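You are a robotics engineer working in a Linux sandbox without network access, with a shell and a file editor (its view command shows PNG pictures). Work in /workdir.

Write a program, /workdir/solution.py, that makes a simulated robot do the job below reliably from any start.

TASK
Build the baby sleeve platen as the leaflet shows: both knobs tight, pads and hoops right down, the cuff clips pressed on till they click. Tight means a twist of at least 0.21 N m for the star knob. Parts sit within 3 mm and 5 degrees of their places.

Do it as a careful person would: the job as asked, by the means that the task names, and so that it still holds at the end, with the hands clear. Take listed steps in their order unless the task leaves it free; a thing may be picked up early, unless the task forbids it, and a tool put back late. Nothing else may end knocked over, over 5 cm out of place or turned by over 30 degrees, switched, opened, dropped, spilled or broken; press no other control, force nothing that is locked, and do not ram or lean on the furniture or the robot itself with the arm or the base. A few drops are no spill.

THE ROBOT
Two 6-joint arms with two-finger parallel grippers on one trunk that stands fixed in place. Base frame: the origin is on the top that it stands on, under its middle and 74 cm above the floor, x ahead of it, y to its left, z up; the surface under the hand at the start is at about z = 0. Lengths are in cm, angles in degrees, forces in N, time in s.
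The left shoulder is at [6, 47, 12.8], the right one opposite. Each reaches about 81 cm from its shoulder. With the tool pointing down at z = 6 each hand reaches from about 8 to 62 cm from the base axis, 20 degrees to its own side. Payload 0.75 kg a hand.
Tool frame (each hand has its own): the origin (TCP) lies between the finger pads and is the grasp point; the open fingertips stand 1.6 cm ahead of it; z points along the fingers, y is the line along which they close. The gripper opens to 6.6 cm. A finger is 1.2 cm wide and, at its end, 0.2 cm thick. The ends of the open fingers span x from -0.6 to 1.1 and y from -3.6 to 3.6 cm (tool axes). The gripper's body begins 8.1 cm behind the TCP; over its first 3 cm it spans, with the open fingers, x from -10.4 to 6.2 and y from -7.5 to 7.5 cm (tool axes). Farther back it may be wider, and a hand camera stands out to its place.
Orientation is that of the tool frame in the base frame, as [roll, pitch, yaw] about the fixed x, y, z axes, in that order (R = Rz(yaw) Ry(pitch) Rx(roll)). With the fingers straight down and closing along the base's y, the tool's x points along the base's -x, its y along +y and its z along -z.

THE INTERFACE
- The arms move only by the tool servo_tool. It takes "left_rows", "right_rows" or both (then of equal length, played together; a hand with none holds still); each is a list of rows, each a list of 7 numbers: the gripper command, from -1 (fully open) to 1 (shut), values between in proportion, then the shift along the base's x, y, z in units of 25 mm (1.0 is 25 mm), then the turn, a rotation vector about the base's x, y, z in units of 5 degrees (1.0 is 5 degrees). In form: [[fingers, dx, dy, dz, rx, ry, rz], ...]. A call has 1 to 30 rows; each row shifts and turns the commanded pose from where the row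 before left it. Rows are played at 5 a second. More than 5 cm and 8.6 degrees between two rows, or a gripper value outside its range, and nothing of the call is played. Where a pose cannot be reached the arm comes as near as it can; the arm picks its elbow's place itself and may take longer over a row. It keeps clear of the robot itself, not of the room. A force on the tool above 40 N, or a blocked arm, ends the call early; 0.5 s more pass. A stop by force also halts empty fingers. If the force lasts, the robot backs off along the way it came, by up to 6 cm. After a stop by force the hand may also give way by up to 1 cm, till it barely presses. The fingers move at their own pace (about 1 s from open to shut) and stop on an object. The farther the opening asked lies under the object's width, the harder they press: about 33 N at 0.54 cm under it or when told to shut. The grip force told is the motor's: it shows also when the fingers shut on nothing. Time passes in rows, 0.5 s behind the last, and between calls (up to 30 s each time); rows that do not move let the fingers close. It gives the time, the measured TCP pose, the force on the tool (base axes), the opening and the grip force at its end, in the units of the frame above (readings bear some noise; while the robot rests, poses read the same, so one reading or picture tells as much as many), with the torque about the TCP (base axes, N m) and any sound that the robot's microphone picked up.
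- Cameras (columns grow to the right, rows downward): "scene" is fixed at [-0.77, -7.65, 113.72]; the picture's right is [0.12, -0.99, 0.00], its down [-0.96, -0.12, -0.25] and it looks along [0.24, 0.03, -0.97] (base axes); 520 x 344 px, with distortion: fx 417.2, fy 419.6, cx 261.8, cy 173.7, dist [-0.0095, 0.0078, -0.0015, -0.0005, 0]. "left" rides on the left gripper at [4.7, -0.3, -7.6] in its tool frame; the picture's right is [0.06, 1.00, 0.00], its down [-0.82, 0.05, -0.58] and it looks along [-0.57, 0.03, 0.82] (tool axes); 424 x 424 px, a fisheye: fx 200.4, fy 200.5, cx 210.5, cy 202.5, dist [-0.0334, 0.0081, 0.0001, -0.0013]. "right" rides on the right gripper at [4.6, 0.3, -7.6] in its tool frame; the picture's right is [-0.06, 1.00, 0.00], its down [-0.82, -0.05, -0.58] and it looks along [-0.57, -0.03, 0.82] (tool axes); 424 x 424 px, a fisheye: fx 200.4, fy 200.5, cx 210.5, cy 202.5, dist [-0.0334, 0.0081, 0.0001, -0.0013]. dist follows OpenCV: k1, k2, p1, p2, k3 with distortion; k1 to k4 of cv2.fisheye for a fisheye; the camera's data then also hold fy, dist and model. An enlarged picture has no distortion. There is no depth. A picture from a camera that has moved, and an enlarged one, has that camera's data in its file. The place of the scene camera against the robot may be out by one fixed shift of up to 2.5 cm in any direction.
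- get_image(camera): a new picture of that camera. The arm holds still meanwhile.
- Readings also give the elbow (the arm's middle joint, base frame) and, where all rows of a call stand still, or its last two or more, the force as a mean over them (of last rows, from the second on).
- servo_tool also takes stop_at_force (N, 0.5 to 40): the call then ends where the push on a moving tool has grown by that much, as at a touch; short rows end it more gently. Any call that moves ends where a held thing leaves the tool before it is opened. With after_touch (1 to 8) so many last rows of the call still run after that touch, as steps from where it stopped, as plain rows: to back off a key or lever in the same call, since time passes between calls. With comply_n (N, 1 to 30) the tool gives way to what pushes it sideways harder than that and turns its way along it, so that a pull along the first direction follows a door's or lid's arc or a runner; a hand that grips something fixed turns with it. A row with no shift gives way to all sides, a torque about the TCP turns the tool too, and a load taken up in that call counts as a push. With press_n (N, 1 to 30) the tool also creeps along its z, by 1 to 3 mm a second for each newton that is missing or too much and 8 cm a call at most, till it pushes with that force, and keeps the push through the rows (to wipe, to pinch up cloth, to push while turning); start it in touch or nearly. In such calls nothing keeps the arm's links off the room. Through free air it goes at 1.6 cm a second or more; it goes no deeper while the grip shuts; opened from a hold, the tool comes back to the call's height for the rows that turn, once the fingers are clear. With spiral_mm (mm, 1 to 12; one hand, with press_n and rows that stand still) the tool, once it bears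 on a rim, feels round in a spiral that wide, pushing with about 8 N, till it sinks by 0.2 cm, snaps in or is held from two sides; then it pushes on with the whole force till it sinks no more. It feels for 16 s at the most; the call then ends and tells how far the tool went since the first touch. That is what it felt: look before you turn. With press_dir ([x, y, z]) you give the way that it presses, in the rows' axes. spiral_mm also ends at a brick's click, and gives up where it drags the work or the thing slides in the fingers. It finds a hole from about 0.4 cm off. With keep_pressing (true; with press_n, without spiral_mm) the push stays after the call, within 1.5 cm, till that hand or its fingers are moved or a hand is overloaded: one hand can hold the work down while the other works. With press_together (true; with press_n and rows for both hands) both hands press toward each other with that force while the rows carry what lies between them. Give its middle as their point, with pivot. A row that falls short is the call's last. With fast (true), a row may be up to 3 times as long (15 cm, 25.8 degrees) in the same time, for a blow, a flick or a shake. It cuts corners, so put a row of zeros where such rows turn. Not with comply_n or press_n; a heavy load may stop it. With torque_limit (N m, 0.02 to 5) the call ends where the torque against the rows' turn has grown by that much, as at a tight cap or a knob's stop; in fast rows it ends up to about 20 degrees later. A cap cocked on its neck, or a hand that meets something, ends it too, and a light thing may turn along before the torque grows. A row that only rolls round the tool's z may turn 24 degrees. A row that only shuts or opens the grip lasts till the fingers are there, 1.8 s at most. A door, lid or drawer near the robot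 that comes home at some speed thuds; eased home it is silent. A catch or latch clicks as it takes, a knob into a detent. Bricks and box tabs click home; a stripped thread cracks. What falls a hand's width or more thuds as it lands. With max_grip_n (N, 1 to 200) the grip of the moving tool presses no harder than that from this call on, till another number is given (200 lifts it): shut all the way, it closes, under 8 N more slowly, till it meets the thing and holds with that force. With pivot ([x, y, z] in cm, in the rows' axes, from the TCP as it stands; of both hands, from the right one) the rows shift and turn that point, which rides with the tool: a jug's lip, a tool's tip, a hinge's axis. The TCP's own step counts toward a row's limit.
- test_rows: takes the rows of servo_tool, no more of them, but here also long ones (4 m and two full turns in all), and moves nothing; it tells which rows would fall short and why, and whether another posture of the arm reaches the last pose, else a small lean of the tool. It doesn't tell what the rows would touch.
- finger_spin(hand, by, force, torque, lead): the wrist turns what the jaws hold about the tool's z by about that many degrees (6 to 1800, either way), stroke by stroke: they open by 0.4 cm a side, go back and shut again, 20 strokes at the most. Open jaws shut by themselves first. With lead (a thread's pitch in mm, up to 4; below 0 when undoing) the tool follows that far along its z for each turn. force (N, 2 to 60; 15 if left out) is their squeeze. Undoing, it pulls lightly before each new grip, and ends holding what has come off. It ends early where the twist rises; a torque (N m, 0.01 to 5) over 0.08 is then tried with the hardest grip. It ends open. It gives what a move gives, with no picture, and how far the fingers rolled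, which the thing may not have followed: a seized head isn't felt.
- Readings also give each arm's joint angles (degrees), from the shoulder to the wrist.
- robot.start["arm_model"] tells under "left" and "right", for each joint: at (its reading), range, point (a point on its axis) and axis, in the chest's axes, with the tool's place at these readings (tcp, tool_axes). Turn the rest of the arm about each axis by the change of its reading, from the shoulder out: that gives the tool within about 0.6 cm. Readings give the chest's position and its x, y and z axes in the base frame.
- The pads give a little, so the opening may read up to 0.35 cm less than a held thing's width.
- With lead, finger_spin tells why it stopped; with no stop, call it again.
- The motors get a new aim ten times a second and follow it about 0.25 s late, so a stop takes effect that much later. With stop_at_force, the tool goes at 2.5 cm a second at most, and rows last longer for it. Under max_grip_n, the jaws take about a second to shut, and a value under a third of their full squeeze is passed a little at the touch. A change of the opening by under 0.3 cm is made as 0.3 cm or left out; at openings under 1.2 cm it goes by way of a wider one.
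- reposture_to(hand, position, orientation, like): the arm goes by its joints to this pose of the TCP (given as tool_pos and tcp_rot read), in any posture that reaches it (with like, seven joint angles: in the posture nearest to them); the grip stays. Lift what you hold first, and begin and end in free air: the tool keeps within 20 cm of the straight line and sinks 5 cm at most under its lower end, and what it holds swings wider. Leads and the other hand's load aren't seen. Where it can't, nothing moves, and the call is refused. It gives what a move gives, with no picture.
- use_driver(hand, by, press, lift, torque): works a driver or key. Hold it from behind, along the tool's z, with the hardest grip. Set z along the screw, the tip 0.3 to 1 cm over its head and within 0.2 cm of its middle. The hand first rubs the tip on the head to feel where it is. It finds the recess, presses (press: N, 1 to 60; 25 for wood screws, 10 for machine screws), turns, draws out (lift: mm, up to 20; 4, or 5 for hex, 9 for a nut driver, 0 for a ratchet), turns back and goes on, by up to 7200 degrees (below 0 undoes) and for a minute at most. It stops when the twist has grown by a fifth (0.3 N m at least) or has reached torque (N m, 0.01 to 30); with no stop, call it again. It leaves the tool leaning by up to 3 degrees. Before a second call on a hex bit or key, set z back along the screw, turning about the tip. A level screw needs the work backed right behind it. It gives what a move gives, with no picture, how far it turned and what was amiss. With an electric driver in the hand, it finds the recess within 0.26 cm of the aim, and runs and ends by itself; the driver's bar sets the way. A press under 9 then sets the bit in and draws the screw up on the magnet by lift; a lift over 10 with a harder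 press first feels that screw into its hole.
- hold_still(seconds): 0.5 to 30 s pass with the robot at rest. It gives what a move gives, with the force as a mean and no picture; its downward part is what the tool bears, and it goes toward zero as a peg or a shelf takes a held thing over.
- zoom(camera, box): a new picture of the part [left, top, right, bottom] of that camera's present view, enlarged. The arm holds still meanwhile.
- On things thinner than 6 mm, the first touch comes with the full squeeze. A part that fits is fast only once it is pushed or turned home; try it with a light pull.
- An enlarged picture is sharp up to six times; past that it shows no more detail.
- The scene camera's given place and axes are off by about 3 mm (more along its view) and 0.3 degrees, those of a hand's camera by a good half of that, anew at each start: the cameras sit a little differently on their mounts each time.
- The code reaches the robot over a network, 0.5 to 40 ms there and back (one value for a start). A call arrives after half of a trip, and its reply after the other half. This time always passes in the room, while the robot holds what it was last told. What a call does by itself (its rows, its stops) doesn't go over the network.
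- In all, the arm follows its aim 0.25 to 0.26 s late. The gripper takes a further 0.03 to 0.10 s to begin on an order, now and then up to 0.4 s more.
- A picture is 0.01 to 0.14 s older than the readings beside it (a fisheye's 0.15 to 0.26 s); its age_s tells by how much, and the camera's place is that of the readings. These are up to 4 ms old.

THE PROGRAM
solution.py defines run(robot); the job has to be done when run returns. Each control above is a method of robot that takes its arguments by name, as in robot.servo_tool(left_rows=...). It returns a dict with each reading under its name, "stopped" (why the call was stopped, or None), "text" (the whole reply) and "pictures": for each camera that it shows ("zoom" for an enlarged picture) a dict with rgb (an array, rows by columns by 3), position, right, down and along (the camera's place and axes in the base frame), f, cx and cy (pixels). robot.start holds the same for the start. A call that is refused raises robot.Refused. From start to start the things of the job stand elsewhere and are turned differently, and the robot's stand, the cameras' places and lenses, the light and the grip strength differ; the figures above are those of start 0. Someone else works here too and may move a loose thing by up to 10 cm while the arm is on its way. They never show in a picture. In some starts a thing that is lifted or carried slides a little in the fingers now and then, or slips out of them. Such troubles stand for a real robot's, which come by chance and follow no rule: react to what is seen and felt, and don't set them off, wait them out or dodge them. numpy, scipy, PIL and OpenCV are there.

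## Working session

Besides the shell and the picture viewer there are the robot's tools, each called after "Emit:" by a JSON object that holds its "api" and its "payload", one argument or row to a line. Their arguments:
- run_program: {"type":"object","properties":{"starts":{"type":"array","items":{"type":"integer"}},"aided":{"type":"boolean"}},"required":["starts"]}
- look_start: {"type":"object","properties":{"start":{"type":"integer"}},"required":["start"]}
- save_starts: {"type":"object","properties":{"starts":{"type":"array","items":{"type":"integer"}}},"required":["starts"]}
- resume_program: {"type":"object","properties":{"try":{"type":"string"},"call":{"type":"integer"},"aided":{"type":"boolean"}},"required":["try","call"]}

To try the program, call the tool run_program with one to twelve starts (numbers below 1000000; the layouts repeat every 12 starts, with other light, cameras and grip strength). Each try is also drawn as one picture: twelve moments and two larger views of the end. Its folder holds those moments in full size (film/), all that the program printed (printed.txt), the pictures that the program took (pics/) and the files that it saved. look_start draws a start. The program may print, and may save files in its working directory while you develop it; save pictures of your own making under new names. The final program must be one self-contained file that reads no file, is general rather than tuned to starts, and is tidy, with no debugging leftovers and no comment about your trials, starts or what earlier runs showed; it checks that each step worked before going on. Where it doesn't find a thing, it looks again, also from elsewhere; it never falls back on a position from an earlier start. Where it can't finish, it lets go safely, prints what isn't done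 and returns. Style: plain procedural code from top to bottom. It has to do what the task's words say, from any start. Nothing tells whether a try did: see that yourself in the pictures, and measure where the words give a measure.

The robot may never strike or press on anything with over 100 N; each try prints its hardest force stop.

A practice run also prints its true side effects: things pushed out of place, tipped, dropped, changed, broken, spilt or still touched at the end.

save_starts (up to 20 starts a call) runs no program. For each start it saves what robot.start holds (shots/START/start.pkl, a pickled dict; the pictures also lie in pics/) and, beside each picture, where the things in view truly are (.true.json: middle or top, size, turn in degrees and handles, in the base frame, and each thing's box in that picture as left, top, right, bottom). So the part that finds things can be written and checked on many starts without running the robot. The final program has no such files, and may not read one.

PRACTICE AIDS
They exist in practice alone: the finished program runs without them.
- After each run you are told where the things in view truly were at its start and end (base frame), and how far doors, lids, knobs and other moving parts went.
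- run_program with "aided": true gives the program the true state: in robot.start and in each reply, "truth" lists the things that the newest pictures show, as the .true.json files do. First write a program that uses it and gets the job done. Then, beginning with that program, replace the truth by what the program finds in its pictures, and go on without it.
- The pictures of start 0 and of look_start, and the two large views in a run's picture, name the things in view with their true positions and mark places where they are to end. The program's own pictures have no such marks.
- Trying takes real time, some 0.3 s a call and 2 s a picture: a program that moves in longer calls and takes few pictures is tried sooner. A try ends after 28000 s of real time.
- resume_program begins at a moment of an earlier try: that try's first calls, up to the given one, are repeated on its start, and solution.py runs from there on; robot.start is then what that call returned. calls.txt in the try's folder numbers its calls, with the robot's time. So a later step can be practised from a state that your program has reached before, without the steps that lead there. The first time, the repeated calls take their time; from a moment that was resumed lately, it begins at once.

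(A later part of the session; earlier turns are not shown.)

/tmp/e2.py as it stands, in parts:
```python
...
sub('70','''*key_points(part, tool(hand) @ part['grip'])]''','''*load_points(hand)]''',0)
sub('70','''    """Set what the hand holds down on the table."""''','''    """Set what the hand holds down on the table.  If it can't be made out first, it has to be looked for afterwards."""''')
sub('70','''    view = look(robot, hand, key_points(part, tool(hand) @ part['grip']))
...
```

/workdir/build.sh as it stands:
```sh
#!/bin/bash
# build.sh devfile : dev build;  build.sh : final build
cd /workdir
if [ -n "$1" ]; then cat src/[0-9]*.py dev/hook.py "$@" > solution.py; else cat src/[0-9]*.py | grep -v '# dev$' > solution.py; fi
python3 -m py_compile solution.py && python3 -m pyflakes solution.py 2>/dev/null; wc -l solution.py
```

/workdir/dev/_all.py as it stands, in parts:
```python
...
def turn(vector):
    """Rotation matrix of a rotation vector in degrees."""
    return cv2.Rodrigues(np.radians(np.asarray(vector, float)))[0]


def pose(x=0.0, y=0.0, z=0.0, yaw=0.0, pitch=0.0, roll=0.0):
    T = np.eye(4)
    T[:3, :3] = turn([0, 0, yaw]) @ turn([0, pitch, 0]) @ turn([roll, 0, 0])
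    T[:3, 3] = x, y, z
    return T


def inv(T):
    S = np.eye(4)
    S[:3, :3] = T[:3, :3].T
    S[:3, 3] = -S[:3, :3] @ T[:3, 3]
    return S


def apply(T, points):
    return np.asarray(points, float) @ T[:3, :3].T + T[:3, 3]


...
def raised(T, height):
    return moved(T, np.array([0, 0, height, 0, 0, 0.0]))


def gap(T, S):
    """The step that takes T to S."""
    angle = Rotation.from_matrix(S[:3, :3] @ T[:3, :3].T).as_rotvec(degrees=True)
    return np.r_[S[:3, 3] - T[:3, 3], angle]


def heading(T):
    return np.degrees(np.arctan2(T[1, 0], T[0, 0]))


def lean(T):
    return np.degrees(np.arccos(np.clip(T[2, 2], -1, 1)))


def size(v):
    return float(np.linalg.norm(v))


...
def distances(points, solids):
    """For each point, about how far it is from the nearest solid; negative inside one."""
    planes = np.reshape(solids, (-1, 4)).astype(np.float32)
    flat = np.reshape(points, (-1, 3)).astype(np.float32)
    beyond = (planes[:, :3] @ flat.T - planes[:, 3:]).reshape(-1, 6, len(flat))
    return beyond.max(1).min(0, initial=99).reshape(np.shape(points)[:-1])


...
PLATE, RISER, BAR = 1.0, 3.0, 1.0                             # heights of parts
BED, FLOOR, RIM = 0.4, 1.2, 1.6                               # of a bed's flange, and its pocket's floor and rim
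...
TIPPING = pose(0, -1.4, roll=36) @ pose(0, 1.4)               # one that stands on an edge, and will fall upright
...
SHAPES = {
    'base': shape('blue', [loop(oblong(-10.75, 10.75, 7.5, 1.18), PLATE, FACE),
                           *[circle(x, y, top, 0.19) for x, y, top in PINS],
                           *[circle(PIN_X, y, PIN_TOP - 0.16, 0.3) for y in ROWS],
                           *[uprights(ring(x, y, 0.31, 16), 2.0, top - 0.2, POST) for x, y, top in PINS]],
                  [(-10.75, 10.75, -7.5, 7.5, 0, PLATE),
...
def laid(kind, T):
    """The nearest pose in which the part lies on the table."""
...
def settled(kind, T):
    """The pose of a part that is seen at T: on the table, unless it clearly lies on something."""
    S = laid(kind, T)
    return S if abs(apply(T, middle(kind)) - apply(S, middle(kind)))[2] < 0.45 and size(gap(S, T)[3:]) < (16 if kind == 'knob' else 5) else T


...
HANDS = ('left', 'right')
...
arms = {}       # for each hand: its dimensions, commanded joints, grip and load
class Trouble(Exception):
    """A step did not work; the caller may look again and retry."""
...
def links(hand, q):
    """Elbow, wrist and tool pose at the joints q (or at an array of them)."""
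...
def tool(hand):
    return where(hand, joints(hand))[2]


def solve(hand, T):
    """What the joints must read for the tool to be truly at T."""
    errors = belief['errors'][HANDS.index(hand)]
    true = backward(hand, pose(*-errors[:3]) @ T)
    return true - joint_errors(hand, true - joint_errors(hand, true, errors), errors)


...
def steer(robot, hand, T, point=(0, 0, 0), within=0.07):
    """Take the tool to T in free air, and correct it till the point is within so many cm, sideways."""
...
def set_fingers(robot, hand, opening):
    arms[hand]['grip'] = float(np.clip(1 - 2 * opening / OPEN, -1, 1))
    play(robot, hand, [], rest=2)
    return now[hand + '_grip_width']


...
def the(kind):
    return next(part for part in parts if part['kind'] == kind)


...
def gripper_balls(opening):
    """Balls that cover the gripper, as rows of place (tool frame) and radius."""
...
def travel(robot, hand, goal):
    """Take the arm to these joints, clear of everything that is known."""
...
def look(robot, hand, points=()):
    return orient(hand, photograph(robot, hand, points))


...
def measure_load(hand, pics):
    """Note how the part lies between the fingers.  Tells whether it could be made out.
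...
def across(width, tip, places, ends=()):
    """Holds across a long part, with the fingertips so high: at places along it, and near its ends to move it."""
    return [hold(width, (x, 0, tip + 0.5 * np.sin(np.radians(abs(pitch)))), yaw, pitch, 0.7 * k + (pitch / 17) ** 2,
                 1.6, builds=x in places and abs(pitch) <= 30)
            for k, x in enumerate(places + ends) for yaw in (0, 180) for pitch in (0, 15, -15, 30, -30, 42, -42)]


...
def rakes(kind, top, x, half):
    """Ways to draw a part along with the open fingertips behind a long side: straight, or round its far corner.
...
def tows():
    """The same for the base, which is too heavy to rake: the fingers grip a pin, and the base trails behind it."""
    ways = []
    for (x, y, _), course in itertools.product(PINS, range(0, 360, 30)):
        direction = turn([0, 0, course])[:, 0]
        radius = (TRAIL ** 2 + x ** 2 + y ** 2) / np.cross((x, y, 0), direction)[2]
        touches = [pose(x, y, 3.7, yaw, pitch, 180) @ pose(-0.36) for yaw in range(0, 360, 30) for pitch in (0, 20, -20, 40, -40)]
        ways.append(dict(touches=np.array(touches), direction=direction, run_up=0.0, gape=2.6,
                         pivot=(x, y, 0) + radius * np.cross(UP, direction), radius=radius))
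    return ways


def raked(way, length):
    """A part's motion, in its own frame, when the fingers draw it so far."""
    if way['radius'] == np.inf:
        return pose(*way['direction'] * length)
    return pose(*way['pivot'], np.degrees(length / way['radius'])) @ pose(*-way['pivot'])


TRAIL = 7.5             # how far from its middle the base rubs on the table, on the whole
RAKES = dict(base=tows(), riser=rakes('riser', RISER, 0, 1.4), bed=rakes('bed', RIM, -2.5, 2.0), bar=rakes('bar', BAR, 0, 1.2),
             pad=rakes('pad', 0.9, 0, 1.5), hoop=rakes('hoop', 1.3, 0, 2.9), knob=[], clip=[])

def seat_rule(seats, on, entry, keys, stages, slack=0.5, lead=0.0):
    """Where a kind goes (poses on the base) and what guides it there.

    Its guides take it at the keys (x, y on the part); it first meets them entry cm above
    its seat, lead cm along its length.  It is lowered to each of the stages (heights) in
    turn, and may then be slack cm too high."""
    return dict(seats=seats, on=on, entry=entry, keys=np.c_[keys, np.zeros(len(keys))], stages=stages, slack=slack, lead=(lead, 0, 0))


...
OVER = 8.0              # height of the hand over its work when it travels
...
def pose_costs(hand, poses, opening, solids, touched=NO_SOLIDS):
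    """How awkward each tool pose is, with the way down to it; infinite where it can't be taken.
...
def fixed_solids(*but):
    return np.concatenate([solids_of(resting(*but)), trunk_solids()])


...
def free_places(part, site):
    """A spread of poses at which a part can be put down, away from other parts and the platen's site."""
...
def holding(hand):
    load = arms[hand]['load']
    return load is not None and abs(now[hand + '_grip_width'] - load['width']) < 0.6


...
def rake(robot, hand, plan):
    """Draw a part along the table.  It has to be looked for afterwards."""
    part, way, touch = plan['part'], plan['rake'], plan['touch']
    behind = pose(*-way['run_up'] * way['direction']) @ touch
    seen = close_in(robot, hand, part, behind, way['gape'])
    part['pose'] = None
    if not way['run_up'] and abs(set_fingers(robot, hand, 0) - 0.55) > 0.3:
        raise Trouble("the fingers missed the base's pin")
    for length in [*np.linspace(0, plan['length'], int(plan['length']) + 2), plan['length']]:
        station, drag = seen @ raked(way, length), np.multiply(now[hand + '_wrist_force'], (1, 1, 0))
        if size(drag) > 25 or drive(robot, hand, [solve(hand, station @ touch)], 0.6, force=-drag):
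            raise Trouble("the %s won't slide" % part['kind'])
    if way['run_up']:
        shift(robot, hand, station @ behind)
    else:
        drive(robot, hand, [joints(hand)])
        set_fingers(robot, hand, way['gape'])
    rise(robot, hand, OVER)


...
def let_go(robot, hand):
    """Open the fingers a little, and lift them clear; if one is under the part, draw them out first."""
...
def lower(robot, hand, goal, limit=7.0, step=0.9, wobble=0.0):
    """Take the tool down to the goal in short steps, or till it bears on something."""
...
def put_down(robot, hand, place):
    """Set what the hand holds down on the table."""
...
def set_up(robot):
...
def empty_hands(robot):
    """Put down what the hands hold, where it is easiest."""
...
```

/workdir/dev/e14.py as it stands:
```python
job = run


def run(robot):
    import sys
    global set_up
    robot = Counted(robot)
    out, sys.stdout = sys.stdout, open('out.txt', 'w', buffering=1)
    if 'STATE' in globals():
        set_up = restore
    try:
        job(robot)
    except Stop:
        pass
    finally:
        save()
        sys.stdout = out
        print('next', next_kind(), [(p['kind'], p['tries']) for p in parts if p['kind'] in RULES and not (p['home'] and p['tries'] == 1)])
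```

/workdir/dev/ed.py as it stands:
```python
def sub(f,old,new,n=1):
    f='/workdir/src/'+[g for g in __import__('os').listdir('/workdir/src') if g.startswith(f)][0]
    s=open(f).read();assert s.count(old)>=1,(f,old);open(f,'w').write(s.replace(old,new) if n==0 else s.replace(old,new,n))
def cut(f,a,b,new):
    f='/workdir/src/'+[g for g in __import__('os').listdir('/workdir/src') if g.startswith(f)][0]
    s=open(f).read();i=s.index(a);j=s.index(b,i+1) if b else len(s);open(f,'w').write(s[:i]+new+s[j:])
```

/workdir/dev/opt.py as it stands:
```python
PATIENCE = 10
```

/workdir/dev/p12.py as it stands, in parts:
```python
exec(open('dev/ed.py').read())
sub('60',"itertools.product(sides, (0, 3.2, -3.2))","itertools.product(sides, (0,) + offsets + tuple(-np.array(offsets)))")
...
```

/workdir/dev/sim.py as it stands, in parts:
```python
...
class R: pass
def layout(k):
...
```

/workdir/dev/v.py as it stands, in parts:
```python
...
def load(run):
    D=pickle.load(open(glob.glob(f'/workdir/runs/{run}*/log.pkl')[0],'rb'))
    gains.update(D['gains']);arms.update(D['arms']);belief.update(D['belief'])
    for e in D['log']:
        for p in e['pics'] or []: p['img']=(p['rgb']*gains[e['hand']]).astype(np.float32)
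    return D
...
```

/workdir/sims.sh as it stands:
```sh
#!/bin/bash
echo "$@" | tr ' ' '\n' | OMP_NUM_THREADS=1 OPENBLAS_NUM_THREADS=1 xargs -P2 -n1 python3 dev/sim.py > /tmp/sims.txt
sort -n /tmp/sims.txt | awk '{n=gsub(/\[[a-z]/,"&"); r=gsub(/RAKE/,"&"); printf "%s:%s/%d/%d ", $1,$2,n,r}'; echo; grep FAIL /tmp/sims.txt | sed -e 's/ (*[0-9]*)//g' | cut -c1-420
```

```bash
cd /workdir && python3 - <<'EOF'
s=open('/tmp/e2.py').read()
i=s.index("sub('70','''    \"\"\"Set what the hand holds down")
s=s[:i]+'''
cut('70','def put_down','# ------',\'\'\'def put_down(robot, hand, place):
    """Set what the hand holds down on the table.  A part that has tipped in the fingers tips back as it meets the top."""
    part = arms[hand]['load']
    travel(robot, hand, solve(hand, raised(place @ inv(part['first grip']), OVER)))
    view = look(robot, hand, load_points(hand))
    if not holding(hand):
        raise Trouble('the %s slipped out of the fingers' % part['kind'])
    level = measure_load(hand, view['pics']) and size(gap(part['grip'], part['first grip'])[3:]) < 8
    goal = view['left_over'] @ place @ inv(part['grip' if level else 'first grip'])
    steer(robot, hand, raised(goal, 1.0), within=0.3)
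    lower(robot, hand, raised(goal, -0.6), 8, 0.4)
    part['pose'] = settled(part['kind'], place) if lean(place @ inv(TIPPING)) else None
    let_go(robot, hand)


\'\'\')
sub('70',"settled(part['kind'], place) if lean(place @ inv(TIPPING)) else None","place if place is part['pose'] else laid(part['kind'], place)")
sub('70',"part.update(grip=grip, gripped=grip, width=way['width'])","part.update({'grip': grip, 'gripped': grip, 'first grip': grip, 'width': way['width']})")
cut('80','def empty_hands','def next_kind',\'\'\'def empty_hands(robot):
    """Put down what the hands hold: where it is easiest, or else where it came from."""
    for hand in HANDS:
        part = arms[hand]['load']
        if part is not None:
            arms[hand]['busy'] = True
            places = [part['pose'], *free_places(part, the('base')['pose'])]
            poses = np.array(places) @ inv(part['first grip'])
            costs = pose_costs(hand, poses, round(part['width'] + 1, 1), fixed_solids(part))
            put_down(robot, hand, places[np.argmin(costs + np.linalg.norm(poses[:, :3, 3] - tool(hand)[:3, 3], axis=1) / 8)])
            arms[hand]['busy'] = False


\'\'\')
'''
open('/tmp/e2.py','w').write(s)
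EOF
python3 /tmp/e2.py && ./build.sh dev/opt.py dev/e14.py && cat dev/sim.py
```

```text
2514 solution.py
# offline planner test: sim.py [layouts...]
import sys,glob,pickle,json,time,os
src=''.join(open(f).read() for f in sorted(glob.glob('/workdir/src/[0-9]*.py')))
src='\n'.join(l for l in src.split('\n') if not l.endswith('# dev') or (os.environ.get('V') and 'record(' not in l))
exec(compile(src,'/workdir/dev/_all.py','exec'));open('/workdir/dev/_all.py','w').write(src)
np.set_printoptions(suppress=True,precision=1,linewidth=200)
class R: pass
def layout(k):
    T={}
    for f in glob.glob(f'/workdir/shots/{k}/pics/*.true.json'):
        for t in json.load(open(f))['things']: T[(t['name'],tuple(t['centre']))]=t
    out=[]
    for t in T.values():
        kind=t['name'].split()[-1]
        if kind=='shirt': continue
        S=pose(yaw=t['yaw']+(90 if kind=='bar' else 0))@SHAPES[kind]['rests'][int(t['tilt']>45)]
        S[:2,3]+=np.array(t['centre'][:2])-apply(S,middle(kind))[:2]
        if kind=='leaflet': S=pose(*t['centre'][:2],0,t['yaw'])@pose(0,-9.65)
        out.append((kind,S))
    if not any(k=='leaflet' for k,_ in out): out.append(('leaflet',pose(55,0,0,-90)))
    return out
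def simulate(things,seed=None,start=0):
    r=R();r.start=pickle.load(open(f'/workdir/shots/{start}/start.pkl','rb'));set_up(r);setbacks.clear()
    rng=np.random.default_rng(seed)
    if seed is not None:
        belief['errors']=rng.normal(size=(2,13))*DOUBT*np.r_[1,1,1,.7,.7,.7,1,1,1,.5,.5,.5,.5]
    for kind,S in things: next(p for p in parts if p['kind']==kind and p['pose'] is None)['pose']=S
    for p in parts:
        if p['pose'] is None: p['pose']=pose(35,45) # unseen
    log=[];t0=time.process_time()
    for n in range(40):
        kind=next((k for k in ORDER if free_seats(k)),None)
        if kind is None: return True,log,time.process_time()-t0
        plan=plan_move(kind)
        if plan['cost']==np.inf: log.append('STUCK %s %s'%(kind,[p['pose'][:2,3] for p in loose(kind)]));break
        p=plan['part']
        if 'rake' in plan:
            log.append('RAKE %s %s %.1f@%d %s(%.0f)'%(p['kind'],plan['hand'][0],plan['length'],180.1-lean(plan['touch']),gap(p['pose'],plan['target'])[[0,1,5]],plan['cost']));p['pose']=plan['target']
        elif plan['final']:
            p.update(home=True,seat=plan['target'],pose=the('base')['pose']@plan['target']);log.append('%s%s%.0f'%(p['kind'],plan['hand'][0].upper(),plan['cost']))
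        else:
            log.append('[%s %s %d,%d (%.0f)]'%(p['kind'],plan['hand'][0],*plan['target'][:2,3],plan['cost']));p['pose']=plan['target']
    return False,log,time.process_time()-t0
def random_layout(seed):
    rng=np.random.default_rng(seed);pool={}
    for k in range(12):
        for kind,S in layout(k): pool.setdefault(kind,[]).append(S)
    r=R();r.start=pickle.load(open(f'/workdir/shots/0/start.pkl','rb'));set_up(r)
    while True:
        out=[];solids=trunk_solids()
        for kind,n in KIT.items():
            for j in range(n):
                for _ in range(300):
                    S=pool[kind][rng.integers(len(pool[kind]))]
                    if kind not in('base','leaflet') and rng.random()<.5: S=pose(0,-2*S[1,3])@S@(pose() if lean(S)>10 else pose(yaw=-2*heading(S)))
                    S=moved(S,np.r_[rng.normal(size=2)*(.5 if kind=='leaflet' else 2),0,0,0,(rng.normal()*(2 if kind=='leaflet' else 20))+(180*rng.integers(2) if kind!='leaflet' else 0)])
                    if n==2 and kind!='pad' and (S[1,3]>0)!=j: continue
                    H=apply(S,SHAPES[kind]['hull'])
                    if distances(H,solids).min()>1.5 and H[:,0].min()>-6 and np.abs(H[:,1]).max()<54: break
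                else: break
                out.append((kind,S));solids=np.concatenate([solids,placed(SHAPES[kind]['solids'],S)])
        if len(out)==15: return out
if __name__=='__main__':
    for a in sys.argv[1:]:
        k=int(a);ok,log,t=simulate(random_layout(k) if k>=1000 else layout(k%12),None if k<12 else k,k%12)
        print(k,'OK' if ok else 'FAIL','%.0fs'%t,' '.join(log),flush=True)
```

Emit:
{"api": "save_starts", "payload": {
  "starts": [100,101,102,103,104,105,106,107,108,109,110,111,112,113,114,115,116,117,118,119]
}}

```text
shots/100: start.pkl, pics/000_scene.true.json, pics/000_right.true.json, pics/000_left.true.json
shots/101: start.pkl, pics/000_scene.true.json, pics/000_right.true.json, pics/000_left.true.json
shots/102: start.pkl, pics/000_scene.true.json, pics/000_right.true.json, pics/000_left.true.json
shots/103: start.pkl, pics/000_scene.true.json, pics/000_right.true.json, pics/000_left.true.json
shots/104: start.pkl, pics/000_scene.true.json, pics/000_right.true.json, pics/000_left.true.json
shots/105: start.pkl, pics/000_scene.true.json, pics/000_right.true.json, pics/000_left.true.json
shots/106: start.pkl, pics/000_scene.true.json, pics/000_right.true.json, pics/000_left.true.json
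shots/107: start.pkl, pics/000_scene.true.json, pics/000_right.true.json, pics/000_left.true.json
shots/108: start.pkl, pics/000_scene.true.json, pics/000_right.true.json, pics/000_left.true.json
shots/109: start.pkl, pics/000_scene.true.json, pics/000_right.true.json, pics/000_left.true.json
shots/110: start.pkl, pics/000_scene.true.json, pics/000_right.true.json, pics/000_left.true.json
shots/111: start.pkl, pics/000_scene.true.json, pics/000_right.true.json, pics/000_left.true.json
shots/112: start.pkl, pics/000_scene.true.json, pics/000_right.true.json, pics/000_left.true.json
shots/113: start.pkl, pics/000_scene.true.json, pics/000_right.true.json, pics/000_left.true.json
shots/114: start.pkl, pics/000_scene.true.json, pics/000_right.true.json, pics/000_left.true.json
shots/115: start.pkl, pics/000_scene.true.json, pics/000_right.true.json, pics/000_left.true.json
shots/116: start.pkl, pics/000_scene.true.json, pics/000_right.true.json, pics/000_left.true.json
shots/117: start.pkl, pics/000_scene.true.json, pics/000_right.true.json, pics/000_left.true.json
shots/118: start.pkl, pics/000_scene.true.json, pics/000_right.true.json, pics/000_left.true.json
shots/119: start.pkl, pics/000_scene.true.json, pics/000_right.true.json, pics/000_left.true.json
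```

```bash
cd /workdir && python3 - <<'EOF'
s=open('dev/sim.py').read()
s=s.replace("layout(k%12),None if k<12 else k,k%12)","layout(k),None if k<12 else k,k if k<1000 else 0)")
s=s.replace("    for p in parts:\n        if p['pose'] is None: p['pose']=pose(35,45) # unseen\n","""    for p in parts:
        while p['pose'] is None:
            S=pose(rng.uniform(20,50),rng.uniform(-50,50),0,rng.uniform(0,360))
            if distances(apply(S,SHAPES[p['kind']]['hull']),fixed_solids()).min()>3: p['pose']=S
""")
open('dev/sim.py','w').write(s)
EOF
python3 - <<'EOF'
import sys;sys.argv=['x']
exec(open('/workdir/dev/sim.py').read().split("if __name__")[0])
for k in sorted([*range(12),*range(100,120)],key=lambda k:(k%12,k)):
    L=layout(k);print(k%12,k,len(L),*[f"{kind[:2]}({S[0,3]:.0f},{S[1,3]:.0f},{heading(S):.0f})" for kind,S in L if kind in('base','bed')],end=' | ' )
EOF
(time ./sims.sh 100 101 102 103 104 105 106 107 108 109 110 111 112 113 114 115 116 117 118 119) > /tmp/s1.txt 2>&1 &
sleep 560; cat /tmp/s1.txt
```

```text
0 0 15 ba(20,-2,94) be(18,26,-81) be(23,-34,-85) | 0 108 15 ba(20,-2,94) be(18,26,-81) be(23,-34,-85) | 1 1 14 ba(20,7,40) be(11,29,175) be(11,-26,122) | 1 109 15 ba(20,7,40) be(11,29,175) be(11,-26,122) | 2 2 15 ba(24,-4,-88) be(15,25,57) be(23,-34,-102) | 2 110 15 ba(24,-4,-88) be(15,25,57) be(23,-34,-102) | 3 3 15 ba(23,2,-7) be(18,30,-103) be(8,-22,109) | 3 111 15 ba(23,2,-7) be(18,30,-103) be(8,-22,109) | 4 4 15 ba(23,5,-86) be(3,23,114) be(9,-28,-52) | 4 100 15 ba(23,5,-86) be(3,23,114) be(9,-28,-52) | 4 112 15 ba(23,5,-86) be(3,23,114) be(9,-28,-52) | 5 5 15 ba(26,2,-90) be(13,27,57) be(20,-24,-92) | 5 101 15 ba(26,2,-90) be(13,27,57) be(20,-24,-92) | 5 113 15 ba(26,2,-90) be(13,27,57) be(20,-24,-92) | 6 6 15 ba(21,-6,2) be(11,30,156) be(12,-30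,175) | 6 102 15 ba(21,-6,2) be(11,30,156) be(12,-30,175) | 6 114 15 ba(21,-6,2) be(11,30,156) be(12,-30,175) | 7 7 15 ba(20,2,122) be(23,32,-93) be(14,-27,-51) | 7 103 15 ba(20,2,122) be(23,32,-93) be(14,-27,-51) | 7 115 15 ba(20,2,122) be(23,32,-93) be(14,-27,-51) | 8 8 15 ba(26,4,-87) be(8,29,-130) be(12,-24,116) | 8 104 15 ba(26,4,-87) be(8,29,-130) be(12,-24,116) | 8 116 15 ba(26,4,-87) be(8,29,-130) be(12,-24,116) | 9 9 15 ba(24,-0,-87) be(8,29,19) be(7,-22,-107) | 9 105 15 ba(24,-0,-87) be(8,29,19) be(7,-22,-107) | 9 117 15 ba(24,-0,-87) be(8,29,19) be(7,-22,-107) | 10 10 15 ba(26,-1,-94) be(24,29,-92) be(4,-23,75) | 10 106 15 ba(26,-1,-94) be(24,29,-92) be(4,-23,75) | Traceback (most recent call last):
  File "/workdir/dev/sim.py", line 67, in <module>
    k=int(a);ok,log,t=simulate(random_layout(k) if k>=1000 else layout(k),None if k<12 else k,k if k<1000 else 0)
                                                                ~~~~~~^^^
  File "/workdir/dev/sim.py", line 16, in layout
    S=pose(yaw=t['yaw']+(90 if kind=='bar' else 0))@SHAPES[kind]['rests'][int(t['tilt']>45)]
                                                    ~~~~~~^^^^^^
KeyError: 'block'Traceback (most recent call last):
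  File "<stdin>", line 4, in <module>
  File "<string>", line 16, in layout
KeyError: 'block'
```

```bash
cd /workdir && python3 - <<'EOF'
import json,glob,collections
C=collections.defaultdict(set)
for f in glob.glob('shots/*/pics/*.true.json'):
    for t in json.load(open(f))['things']:
        C[t['name']].add(int(f.split('/')[1]))
        if 'block' in t['name'] or 'shirt' in t['name']: print(f,t) if 'block' in t['name'] else 0
print({k:len(v) for k,v in C.items()})
EOF
cat /tmp/s1.txt; sort -n /tmp/sims.txt | cut -c1-12 | tr '\n' ' '
```

```text
shots/118/pics/000_scene.true.json {'name': 'orange block', 'centre': [31.5, 89.5, 9.1], 'size': [6.0, 3.2, 2.6], 'yaw': -86.0, 'tilt': 0, 'foot_top_z': [7.8, 10.4], 'box': [15, 32, 36, 47]}
shots/118/pics/000_right.true.json {'name': 'orange block', 'centre': [31.5, 89.5, 9.1], 'size': [6.0, 3.2, 2.6], 'yaw': -86.0, 'tilt': 0, 'foot_top_z': [7.8, 10.4]}
shots/118/pics/000_left.true.json {'name': 'orange block', 'centre': [31.5, 89.5, 9.1], 'size': [6.0, 3.2, 2.6], 'yaw': -86.0, 'tilt': 0, 'foot_top_z': [7.8, 10.4]}
{'platen base': 32, 'bed riser': 32, 'sleeve bed': 32, 'bed pad': 32, 'small hoop': 32, 'bridge bar': 32, 'cuff clip': 32, 'star knob': 32, 'leaflet': 25, 'folded teal shirt': 5, 'orange block': 1}
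Traceback (most recent call last):
  File "/workdir/dev/sim.py", line 67, in <module>
    k=int(a);ok,log,t=simulate(random_layout(k) if k>=1000 else layout(k),None if k<12 else k,k if k<1000 else 0)
                                                                ~~~~~~^^^
  File "/workdir/dev/sim.py", line 16, in layout
    S=pose(yaw=t['yaw']+(90 if kind=='bar' else 0))@SHAPES[kind]['rests'][int(t['tilt']>45)]
                                                    ~~~~~~^^^^^^
KeyError: 'block'
100:OK/4/2 101:OK/4/0 102:OK/9/1 103:OK/7/3 104:OK/4/1 105:FAIL/3/2 106:OK/5/2 107:OK/8/1 108:OK/6/2 109:OK/8/2 110:OK/2/1 111:OK/4/1 112:OK/5/2 113:OK/5/0 114:OK/9/1 115:OK/7/3 116:OK/4/1 117:FAIL/3/2 119:OK/9/1 
105 FAIL 16s RAKE riser l 2.5@42 [  1.9   0.  -11.3](11) RAKE bed r 7.5@42 [  5.6  -1.6 -24.7](11) [bed r 36,-48] riserR3 [riser l 27,42] riserL6 bedR5 STUCK bed [array([ 8.3, 29.1])]
117 FAIL 17s RAKE riser l 2.5@42 [  1.9   0.  -11.3](13) RAKE bed r 6.0@42 [  4.5  -1.1 -19.8](11) [bed r 36,-48] riserR3 [riser l 27,45] riserL6 bedR4 STUCK bed [array([ 8.3, 29.1])]

real	9m31.887s
user	14m53.447s
sys	1m0.717s
100 OK 30s R 101 OK 26s [ 102 OK 92s [ 103 OK 63s [ 104 OK 26s [ 105 FAIL 16s 106 OK 32s [ 107 OK 89s [ 108 OK 68s [ 109 OK 89s [ 110 OK 16s R 111 OK 27s R 112 OK 33s R 113 OK 30s [ 114 OK 93s [ 115 OK 67s [ 116 OK 28s [ 117 FAIL 17s 119 OK 95s [ 
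```

```bash
cd /workdir && cat > /tmp/e3.py <<'EOF'
exec(open('dev/ed.py').read())
sub('60','''        ways.append(dict(touches=np.array(touches), direction=direction, run_up=0.0, gape=2.6,
''','''        ways.append(dict(touches=np.array(touches), direction=direction, run_up=0.0, gape=2.6, width=0.55,
''')
sub('60','''def raked(way, length):''','''def drags(width, tip, ends):
    """The same for a part that is gripped too near an end to be lifted: it slides straight along."""
    holds = across(width, tip, ends)
    return [dict(holds[0], touches=np.array([way['pose'] for way in holds]), direction=turn([0, 0, course])[:, 0],
                 run_up=0.0, radius=np.inf) for course in range(0, 360, 45)]


def raked(way, length):''')
cut('60','RAKES = dict','def seat_rule','''RAKES = dict(base=tows(), knob=[], clip=[],
             riser=rakes('riser', RISER, 0, 1.4) + drags(2.8, 1.0, (8, -8)),
             bed=rakes('bed', RIM, -2.5, 2.0) + drags(4.0, 0.6, (1.8, -10.5)),
             bar=rakes('bar', BAR, 0, 1.2), pad=rakes('pad', 0.9, 0, 1.5), hoop=rakes('hoop', 1.3, 0, 2.9))


''')
sub('70','''abs(set_fingers(robot, hand, 0) - 0.55) > 0.3:
        raise Trouble("the fingers missed the base's pin")''','''abs(set_fingers(robot, hand, 0) - way['width']) > 0.3:
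        raise Trouble('the fingers missed the %s' % part['kind'])''')
EOF
python3 /tmp/e3.py; sed -i "s/if kind=='shirt': continue/if kind not in SHAPES: continue/" dev/sim.py; ./sims.sh 105 117 106 118 104 116 100 103; cut -c1-330 /tmp/sims.txt
```

```text
100:OK/4/2 103:OK/7/3 104:OK/4/1 105:OK/5/3 106:OK/5/2 116:OK/4/1 117:OK/5/3 118:OK/6/2 
117 OK 36s RAKE riser l 2.5@42 [  1.9   0.  -11.3](13) RAKE bed l 4.5@42 [ 1.5 -4.3  0. ](8) RAKE bed r 6.0@42 [  4.5  -1.1 -19.8](11) [bed r 36,-48 (17)] riserR3 [riser l 24,42 (23)] riserL6 bedL4 bedR6 barR5 knobR3 [knob l 39,-3 (16)] knobR4 padR6 padL6 hoopL5 hoopR5 [clip r 27,-48 (14)] clipR3 [clip l 42,-12 (18)] clipR5
105 OK 36s RAKE riser l 2.5@42 [  1.9   0.  -11.3](11) RAKE bed l 6.0@42 [ 2.  -5.7  0. ](7) RAKE bed r 7.5@42 [  5.6  -1.6 -24.7](11) [bed r 36,-48 (16)] riserR3 [riser l 24,42 (21)] riserL5 bedL4 bedR7 barR5 knobR3 [knob l 39,-3 (16)] knobR4 padL5 padR6 hoopL4 hoopR5 [clip r 27,-48 (14)] clipR3 [clip l 27,36 (18)] clipL6
106 OK 35s [bed l 24,39 (13)] RAKE riser l 3.5@30 [  2.6  -0.1 -15.8](7) RAKE bed r 4.5@48 [  4.8  -1.  -20.8](15) riserR3 riserL8 bedL3 bedR11 barR5 knobR3 [knob l 39,0 (17)] knobR5 padL4 padR6 hoopL4 hoopR5 [clip r 27,-48 (14)] clipR3 [clip l 27,34 (28)] [clip l 27,36 (17)] clipL5
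118 OK 35s [bed l 24,42 (13)] RAKE riser l 3.5@30 [ 3.5 -0.2  0. ](4) RAKE bed r 4.5@48 [  4.8  -1.  -20.8](17) riserR3 riserL6 bedL3 [bed r 27,-36 (21)] bedR4 barR5 knobR3 [knob l 48,-12 (20)] knobR4 padL4 padR6 hoopL4 hoopR5 [clip r 27,-48 (17)] clipR3 [clip l 27,34 (26)] [clip l 27,36 (16)] clipL4
104 OK 29s [pad l 27,48 (13)] RAKE bed r 6.0@30 [5.4 2.6 0. ](4) riserR4 riserL8 bedR6 [bed l 18,30 (16)] bedL3 barL9 knobR3 knobL8 padL3 padL6 hoopL3 hoopR7 [clip l 27,36 (14)] clipL3 [clip r 27,-45 (17)] clipR3
116 OK 28s [pad l 27,48 (13)] RAKE bed r 6.0@30 [5.4 2.6 0. ](4) riserR4 riserL8 bedR6 [bed l 18,30 (16)] bedL3 barL8 knobR3 knobL7 padL2 padL6 hoopL3 hoopR8 [clip l 27,36 (14)] clipL3 [clip r 27,-45 (17)] clipR3
100 OK 32s RAKE bed l 11.0@42 [ 7.4  4.  36.2](15) [bed l 51,48 (15)] RAKE bed r 4.5@30 [ 3.6  2.4 18.7](7) riserR4 riserL6 bedL5 bedR7 barL5 knobL5 knobR8 padL4 padR9 hoopL3 hoopR8 [clip l 27,36 (14)] clipL3 [clip r 27,-49 (29)] [clip r 27,-48 (19)] clipR8
103 OK 67s [pad r 21,-24 (14)] RAKE base l 7.5@0 [  6.    3.9 -10.4](10) RAKE riser l 6.0@30 [ 4.4  2.4 30.4](7) RAKE bed r 1.5@30 [1.2 0.9 0. ](7) riserL4 riserR6 bedL3 [bed r 39,-36 (20)] bedR4 [bar r 42,0 (22)] barL7 knobL3 [knob r 39,6 (18)] knobL4 padR3 padL4 hoopR3 hoopL4 [clip l 27,36 (15)] clipL3 [clip r 27,-46 (29)] [cl
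```

```bash
cd /workdir && for s in 35 21 17; do echo == $s; grep -n -e Trying -e REMARK -e PLAN runs/043_start$s/out.txt | grep -v -e 'heard: snap' -e 'torque against' | awk '/PLAN/{p=$0;next} {if(p!=""){print p;p=""}; print}' | sed -e 's/  */ /g' | cut -c1-260; done
```

```text
== 35
678:PLAN bed right 2 True [-3.4 4.5 4. ] 5.5 t 735.6
711: REMARK right [ 52. 54. 15. 2. 108. 76.] [ -36.2 -29.3 66.1 -16. -28.7 -138.6] right hand out of reach, approached as far as the arm can: row 20 (row 20: the arm is stretched; short by 1.0 cm and 2.0 degrees)
947:PLAN knob left 20 True [8.2 4.5 5.4] 2.5 t 953.5
1056: REMARK left [ -67. -1. 121. -1. 61. -116.] [-0.2 0.6 0.4 0.3 0.1 -4.1] stopped in row 3 (left hand): the torque grew by the amount asked; the commanded pose is now the measured one
1064: REMARK left [ -67. -0. 120. -1. 63. -105.] [-0.3 0.6 0.5 0. -0.1 -2.3] stopped in row 3 (left hand): the torque grew by the amount asked; the commanded pose is now the measured one
1148:PLAN knob left 0 True [ 8.2 -4.5 5.4] 3.5 t 1331.5
1260: REMARK left [-51. 2. 117. -3. 63. -83.] [ -0.7 0.6 0.5 1.3 -0.1 -36.1] stopped in row 8 (left hand): the torque grew by the amount asked; the commanded pose is now the measured one
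1659:PLAN clip left 11 False [27. 36. 0.] 14.3 t 1968.3
1683:Trying again: the clip is not where it was
1839:PLAN clip right 21 False [45. 6. 0.] 20.7 t 2127.5
1853: REMARK right [ 45. -2. 133. 6. 93. 8.] [ 0.2 -1.2 -0.3 -0.3 1.8 0. ] right hand out of reach, approached as far as the arm can: row 2 (row 2: the arm would meet the robot's body; short by 1.4 cm and 1.0 degrees)
1854: REMARK right [ 45. -2. 133. 6. 93. 8.] [ 0. 0.5 0.3 -0. -0. 0. ] right hand out of reach, approached as far as the arm can: row 1 (row 1: the arm would meet the robot's body; short by 0.7 cm and 0.0 degrees)
1855: REMARK right [ 45. -2. 133. 6. 93. 8.] [-0. 0. -0. -0. 0. -0.] right hand out of reach, approached as far as the arm can: row 1 (row 1: the arm would meet the robot's body; short by 0.7 cm and 0.0 degrees)
1856: REMARK right [ 45. -2. 133. 6. 93. 8.] [-0. 0. -0. 0. 0. 0.] right hand out of reach, approached as far as the arm can: row 1 (row 1: the arm would meet the robot's body; short by 1.4 cm and 2.0 degrees)
1857: REMARK right [ 45. -2. 133. 6. 93. 8.] [0. 0. 0. 0. 0. 0.] right hand out of reach, approached as far as the arm can: row 1 (row 1: the arm would meet the robot's body; short by 1.4 cm and 2.0 degrees)
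1858: REMARK right [ 45. -2. 133. 6. 93. 8.] [-0. 0. -0. 0. 0. 0.] right hand out of reach, approached as far as the arm can: row 1 (row 1: the arm would meet the robot's body; short by 1.4 cm and 2.0 degrees)
1871: REMARK right [ 45. -2. 133. 6. 92. 8.] [ 0.1 -0. -0.1 -0. 0.1 -0. ] right hand out of reach, approached as far as the arm can: row 1 (row 1: the arm would meet the robot's body; short by 0.7 cm and 0.0 degrees)
1872: REMARK right [ 45. -2. 133. 6. 92. 8.] [ 0. 0. -0. 0. 0. 0.] right hand out of reach, approached as far as the arm can: row 1 (row 1: the arm would meet the robot's body; short by 0.7 cm and 0.0 degrees)
1873: REMARK right [ 45. -2. 133. 6. 92. 8.] [0. 0. 0. 0. 0. 0.] right hand out of reach, approached as far as the arm can: row 1 (row 1: the arm would meet the robot's body; short by 0.7 cm and 0.0 degrees)
1874: REMARK right [ 45. -2. 133. 6. 92. 8.] [0. 0. 0. 0. 0. 0.] right hand out of reach, approached as far as the arm can: row 1 (row 1: the arm would meet the robot's body; short by 1.4 cm and 1.0 degrees)
1875: REMARK right [ 45. -2. 133. 6. 92. 8.] [ 0. 0. -0. 0. 0. 0.] right hand out of reach, approached as far as the arm can: row 1 (row 1: the arm would meet the robot's body; short by 1.3 cm and 1.0 degrees)
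1876: REMARK right [ 45. -2. 133. 6. 92. 8.] [0. 0. 0. 0. 0. 0.] right hand out of reach, approached as far as the arm can: row 1 (row 1: the arm would meet the robot's body; short by 1.4 cm and 1.0 degrees)
1890:Trying again: the hand can't get to the clip
1895:PLAN clip right 21 False [45. 6. 0.] 22.7 t 2158.9
1905: REMARK right [ 45. -1. 132. 7. 93. 9.] [-0.1 -0.2 -0.1 0. 1. 0.1] right hand out of reach, approached as far as the arm can: row 2 (row 2: the arm would meet the robot's body; short by 1.4 cm and 0.0 degrees)
1906: REMARK right [ 45. -1. 132. 7. 93. 9.] [0. 0.6 0.3 0. 0. 0. ] right hand out of reach, approached as far as the arm can: row 1 (row 1: the arm would meet the robot's body; short by 0.7 cm and 0.0 degrees)
1907: REMARK right [ 45. -1. 132. 7. 93. 9.] [0. 0. 0. 0. 0. 0.] right hand out of reach, approached as far as the arm can: row 1 (row 1: the arm would meet the robot's body; short by 0.7 cm and 0.0 degrees)
1908: REMARK right [ 45. -1. 132. 7. 93. 9.] [ 0. 0. -0. 0. 0. 0.] right hand out of reach, approached as far as the arm can: row 1 (row 1: the arm would meet the robot's body; short by 1.5 cm and 2.0 degrees)
1909: REMARK right [ 45. -1. 132. 7. 93. 9.] [ 0. 0. -0. 0. 0. 0.] right hand out of reach, approached as far as the arm can: row 1 (row 1: the arm would meet the robot's body; short by 1.5 cm and 2.0 degrees)
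1910: REMARK right [ 45. -1. 132. 7. 93. 9.] [ 0. -0.1 -0. -0. -0. 0. ] right hand out of reach, approached as far as the arm can: row 1 (row 1: the arm would meet the robot's body; short by 1.5 cm and 2.0 degrees)
1920: REMARK right [ 45. -1. 133. 7. 93. 9.] [ 0. 0. -0. -0. 0. -0.] right hand out of reach, approached as far as the arm can: row 1 (row 1: the arm would meet the robot's body; short by 0.7 cm and 0.0 degrees)
1921: REMARK right [ 45. -1. 133. 7. 93. 9.] [ 0.1 0. -0. 0.1 -0. 0.1] right hand out of reach, approached as far as the arm can: row 1 (row 1: the arm would meet the robot's body; short by 0.7 cm and 0.0 degrees)
1922: REMARK right [ 45. -1. 133. 7. 93. 9.] [ 0. 0. -0. 0. 0. 0.] right hand out of reach, approached as far as the arm can: row 1 (row 1: the arm would meet the robot's body; short by 0.7 cm and 0.0 degrees)
1923: REMARK right [ 45. -1. 133. 7. 93. 9.] [-0. -0.2 0. -0. 0.1 -0. ] right hand out of reach, approached as far as the arm can: row 1 (row 1: the arm would meet the robot's body; short by 1.2 cm and 1.0 degrees)
1924: REMARK right [ 45. 16. 133. 7. 83. 8.] [ 0.2 -16. -0. -0.1 10. 0.4] stopped in row 4 (right hand): the force on the tool passed its limit at 46 N (the readings are from after the stop); the commanded pose is now the measured one
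1925: REMARK right [ 45. 16. 133. 7. 83. 8.] [-0. -0.1 0.1 0. -0.1 0.1] stopped in row 1 (right hand): the force on the tool passed its limit at 45 N (the readings are from after the stop); the commanded pose is now the measured one
1936:Trying again: the hand can't get to the clip
1941:PLAN clip right 21 False [45. 6. 0.] 26.7 t 2182.9
1954: REMARK right [ 45. 0. 133. 7. 91. 9.] [ 0.3 -2.1 -0.5 -0. 2. 0.1] right hand out of reach, approached as far as the arm can: row 2 (row 2: the arm would meet the robot's body; short by 0.8 cm and 1.0 degrees)
1955: REMARK right [ 45. 0. 133. 7. 91. 9.] [0. 0.5 0.3 0. 0. 0. ] right hand out of reach, approached as far as the arm can: row 1 (row 1: the arm would meet the robot's body; short by 0.8 cm and 0.0 degrees)
1956: REMARK right [ 45. 0. 133. 7. 91. 9.] [ 0. -0.1 -0. 0. 0.1 0. ] right hand out of reach, approached as far as the arm can: row 1 (row 1: the arm would meet the robot's body; short by 0.7 cm and 0.0 degrees)
1957: REMARK right [ 45. 8. 133. 7. 88. 9.] [ 0.1 -7.4 -0.1 -0. 3.7 0.5] right hand out of reach, approached as far as the arm can: row 2 (row 2: the arm would meet the robot's body; short by 1.1 cm and 1.0 degrees)
1958: REMARK right [ 45. 8. 133. 7. 87. 9.] [ 0. 0.5 -0.2 0. 0.2 0. ] right hand out of reach, approached as far as the arm can: row 1 (row 1: the arm would meet the robot's body; short by 0.4 cm and 1.0 degrees)
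1959: REMARK right [ 45. 8. 133. 7. 87. 9.] [-0. 0. -0. -0. 0. -0.] right hand out of reach, approached as far as the arm can: row 1 (row 1: the arm would meet the robot's body; short by 0.5 cm and 1.0 degrees)
1969: REMARK right [ 45. 8. 133. 7. 87. 9.] [ 0. 0. -0.1 0. 0. 0. ] right hand out of reach, approached as far as the arm can: row 1 (row 1: the arm would meet the robot's body; short by 0.7 cm and 0.0 degrees)
1970: REMARK right [ 45. 8. 133. 7. 87. 9.] [ 0. -0.1 0. -0. -0.1 0. ] right hand out of reach, approached as far as the arm can: row 1 (row 1: the arm would meet the robot's body; short by 0.7 cm and 0.0 degrees)
1971: REMARK right [ 45. 8. 133. 7. 87. 9.] [ 0. -0. -0. -0. 0. 0.] right hand out of reach, approached as far as the arm can: row 1 (row 1: the arm would meet the robot's body; short by 0.7 cm and 0.0 degrees)
1972: REMARK right [ 45. 9. 133. 7. 87. 9.] [-0. -1.3 0. -0. 0.7 -0. ] right hand out of reach, approached as far as the arm can: row 1 (row 1: the arm would meet the robot's body; short by 0.5 cm and 0.0 degrees)
1973: REMARK right [ 45. 15. 133. 7. 82. 8.] [-0. -5.8 -0.1 0.2 5.1 0.6] stopped in row 3 (right hand): the force on the tool passed its limit at 40 N (the readings are from after the stop); the commanded pose is now the measured one
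1984:Trying again: the hand can't get to the clip
1989:PLAN clip right 23 False [ 27. -24. 0.] 30.0 t 2207.2
2002: REMARK right [ 45. -6. 135. 6. 88. 10.] [ 0.2 -1.4 -0.9 0.1 2.2 0. ] right hand out of reach, approached as far as the arm can: row 2 (row 2: the arm would meet the robot's body; short by 1.0 cm and 1.0 degrees)
2003: REMARK right [ 45. -4. 136. 6. 85. 10.] [-0. -1. -0.5 0. 2.3 0.1] right hand out of reach, approached as far as the arm can: row 2 (row 2: the arm would meet the robot's body; short by 1.4 cm and 0.0 degrees)
2004: REMARK right [ 45. -4. 136. 6. 85. 10.] [0. 0.5 0.3 0. 0. 0. ] right hand out of reach, approached as far as the arm can: row 1 (row 1: the arm would meet the robot's body; short by 0.5 cm and 0.0 degrees)
2005: REMARK right [ 45. -0. 136. 6. 84. 9.] [ 0.1 -3.7 -0. 0.1 1.4 0.4] right hand out of reach, approached as far as the arm can: row 2 (row 2: the arm would meet the robot's body; short by 1.7 cm and 3.0 degrees)
2006: REMARK right [ 45. 2. 136. 6. 83. 9.] [ 0.1 -1.9 -0.1 -0.1 1.2 0.1] right hand out of reach, approached as far as the arm can: row 2 (row 2: the arm would meet the robot's body; short by 1.0 cm and 1.0 degrees)
2007: REMARK right [ 45. 2. 136. 6. 83. 9.] [ 0. 0.6 -0. 0. 0. 0. ] right hand out of reach, approached as far as the arm can: row 1 (row 1: the arm would meet the robot's body; short by 1.7 cm and 2.0 degrees)
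2017: REMARK right [ 45. 2. 136. 6. 83. 9.] [-0. -0. -0. 0. 0. -0.1] right hand out of reach, approached as far as the arm can: row 1 (row 1: the arm would meet the robot's body; short by 0.7 cm and 0.0 degrees)
2018: REMARK right [ 45. 2. 136. 6. 83. 9.] [0. 0. 0. 0. 0. 0.] right hand out of reach, approached as far as the arm can: row 1 (row 1: the arm would meet the robot's body; short by 0.7 cm and 0.0 degrees)
2019: REMARK right [ 45. 2. 136. 6. 83. 9.] [-0. -0.1 0. -0. -0.1 0. ] right hand out of reach, approached as far as the arm can: row 1 (row 1: the arm would meet the robot's body; short by 0.7 cm and 0.0 degrees)
== 21
859:PLAN knob right 20 True [8.2 4.5 5.4] 3.3 t 857.8
964: REMARK right [ 59. 24. 85. 2. 72. 138.] [ 0.8 -1. 3.3 -2. -3.3 -258.7] stopped in row 23 (right hand): the torque grew by the amount asked; the commanded pose is now the measured one
1050:PLAN knob right 0 True [ 8.2 -4.5 5.4] 4.0 t 1197.8
1163: REMARK right [ 70. 15. 100. -0. 64. -76.] [ -0.5 0.7 0.6 1. -0. -51.7] stopped in row 12 (right hand): the torque grew by the amount asked; the commanded pose is now the measured one
== 17
722:PLAN knob right 0 True [8.2 4.5 5.4] 3.2 t 773.3
826: REMARK right [ 60. 28. 80. -2. 75. 157.] [ 0.3 -0.5 2.2 -0.8 -1.9 -275.3] stopped in row 28 (right hand): the torque grew by the amount asked; the commanded pose is now the measured one
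914:PLAN knob right 20 True [ 8.2 -4.5 5.4] 3.5 t 1101.4
1020: REMARK right [70. 20. 92. -2. 70. 67.] [ 0.2 -0.2 1.9 -0. -1.6 -185.8] stopped in row 9 (right hand): the torque grew by the amount asked; the commanded pose is now the measured one
```

```bash
cd /workdir && grep -l test_rows dev/*.py; cat > dev/p19.py <<'EOF'
exec(open('/workdir/dev/sim.py').read().split("if __name__")[0])
r=R();r.start=pickle.load(open('/workdir/shots/11/start.pkl','rb'));set_up(r)
print(arms['right']['shoulder'],arms['right']['upper'],arms['right']['fore'],arms['right']['tool'],arms['right']['bend'],arms['right']['limits'].T)
for q in ([45,-2,133,6,93,8],[45,8,133,7,87,9],[45,-6,135,6,88,10],[45,2,136,6,83,9]):
    e,w,T=links('right',np.array(q,float));s=arms['right']['shoulder']
    def rz(p): return (np.hypot(*(p-s)[:2]).round(1),p[2].round(1))
    B=gripper_balls(6.6);P=apply(T,B[:,:3]);k=np.hypot(*(P-s)[:,:2].T).argmin()
    print(q,'elbow',*rz(e),'wrist',*rz(w),'tcp',*rz(T[:3,3]),'pitch',round(180-lean(T)),'nearest',B[k],*rz(P[k]),'tip',*rz(apply(T,[0,0,1.6])))
EOF
python3 dev/p19.py; grep -h "meet the robot" runs/0[34]*/out.txt | sed -e 's/  */ /g' -e 's/\[ /[/g' | cut -d']' -f1 | awk '{print $2,$3,$4,$5,$6,$7,$8}' | awk '!s[$1 $2 $7]++' | tr '\n' ';'
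```

```text
dev/e19.py
dev/e3.py
[  6.  -47.   12.8] 30.585888903218102 30.00050999566507 19.973577546348576 11.228143617176466 [[ -50.  -100.    25.   -80.     8.  -171. ]
 [  75.6   66.   174.    80.   122.   171. ]]
[45, -2, 133, 6, 93, 8] elbow 4.9 43.0 wrist 27.5 23.3 tcp 13.9 9.0 pitch 44 nearest [ 0.9 -3.5  1.6  0. ] 11.5 8.6 tip 12.8 7.9
[45, 8, 133, 7, 87, 9] elbow 10.1 41.7 wrist 29.0 18.4 tcp 14.4 5.1 pitch 48 nearest [ 0.9 -3.5  1.6  0. ] 11.8 4.8 tip 13.3 4.1
[45, -6, 135, 6, 88, 10] elbow 2.8 43.3 wrist 26.1 24.4 tcp 14.3 8.5 pitch 37 nearest [ 0.9 -3.5  1.6  0. ] 11.9 7.9 tip 13.4 7.3
[45, 2, 136, 6, 83, 9] elbow 7.0 42.6 wrist 27.1 20.3 tcp 14.2 5.3 pitch 41 nearest [ 0.9 -3.5  1.6  0. ] 11.7 4.8 tip 13.2 4.1
right [67. -12. 155. 49. 57. -131.;right [62. -5. 149. -59. 88. -86.;left [-56. -10. 153. 48. 57. 2.;left [-56. -10. 153. 48. 57. 1.;right [45. -2. 133. 6. 93. 8.;right [45. -1. 132. 7. 93. 9.;right [45. -6. 135. 6. 88. 10.;
```

```bash
cd /workdir && cat dev/e19.py | head -50; for d in runs/03[0-9]*/ runs/04*/; do grep -l "test_rows" $d/calls.txt 2>/dev/null; done | head -3
```

```text
def run(robot):
    set_up(robot)
    belief['errors'][:] = 0
    rng = np.random.default_rng(1)
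    out = []
    for hand in HANDS:
        drive(robot, hand, [TUCKED])
    for hand in HANDS:
        side = arms[hand]['side']
        n = 0
        while n < 700:
            P = pose(rng.uniform(0, 32), side * rng.uniform(-12, 60), rng.uniform(1.5, 12), rng.uniform(0, 360), rng.choice([0, 15, 30, 42, 48]) * rng.choice([1, -1]), 180)
            q = backward(hand, P)
            if leeway(hand, q) < 1:
                continue
            c = clearance(hand, q[None], trunk_solids(), gripper_balls(6.6))[0]
            room = clearance(hand, q[None], trunk_solids(), gripper_balls(6.6), table=False)[0]
            if c < -0.5 or room > 9 and q[2] < 140:
                continue
            n += 1
            over = backward(hand, raised(P, 8))
            way = [arms[hand]['aim'], np.r_[over[0], TUCKED[1:5], over[5]], over, q]
            path = np.vstack([way[0], *[np.linspace(a, b, k + 1)[1:] for a, b, k in zip(way, way[1:], (10, 10, 3))]])
            poses = forward(hand, path)
            rows = [[-1, *(gap(a, b) / [2.5, 2.5, 2.5, 5, 5, 5]).tolist()] for a, b in zip(poses, poses[1:])]
            try:
                text = robot.test_rows(**{hand + '_rows': rows})['text']
            except robot.Refused as e:
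                text = 'REFUSED ' + str(e)
            out.append((hand, q, text))
    pickle.dump(dict(out=out, arms=arms), open('probe.pkl', 'wb'))
runs/038_start2//calls.txt
```

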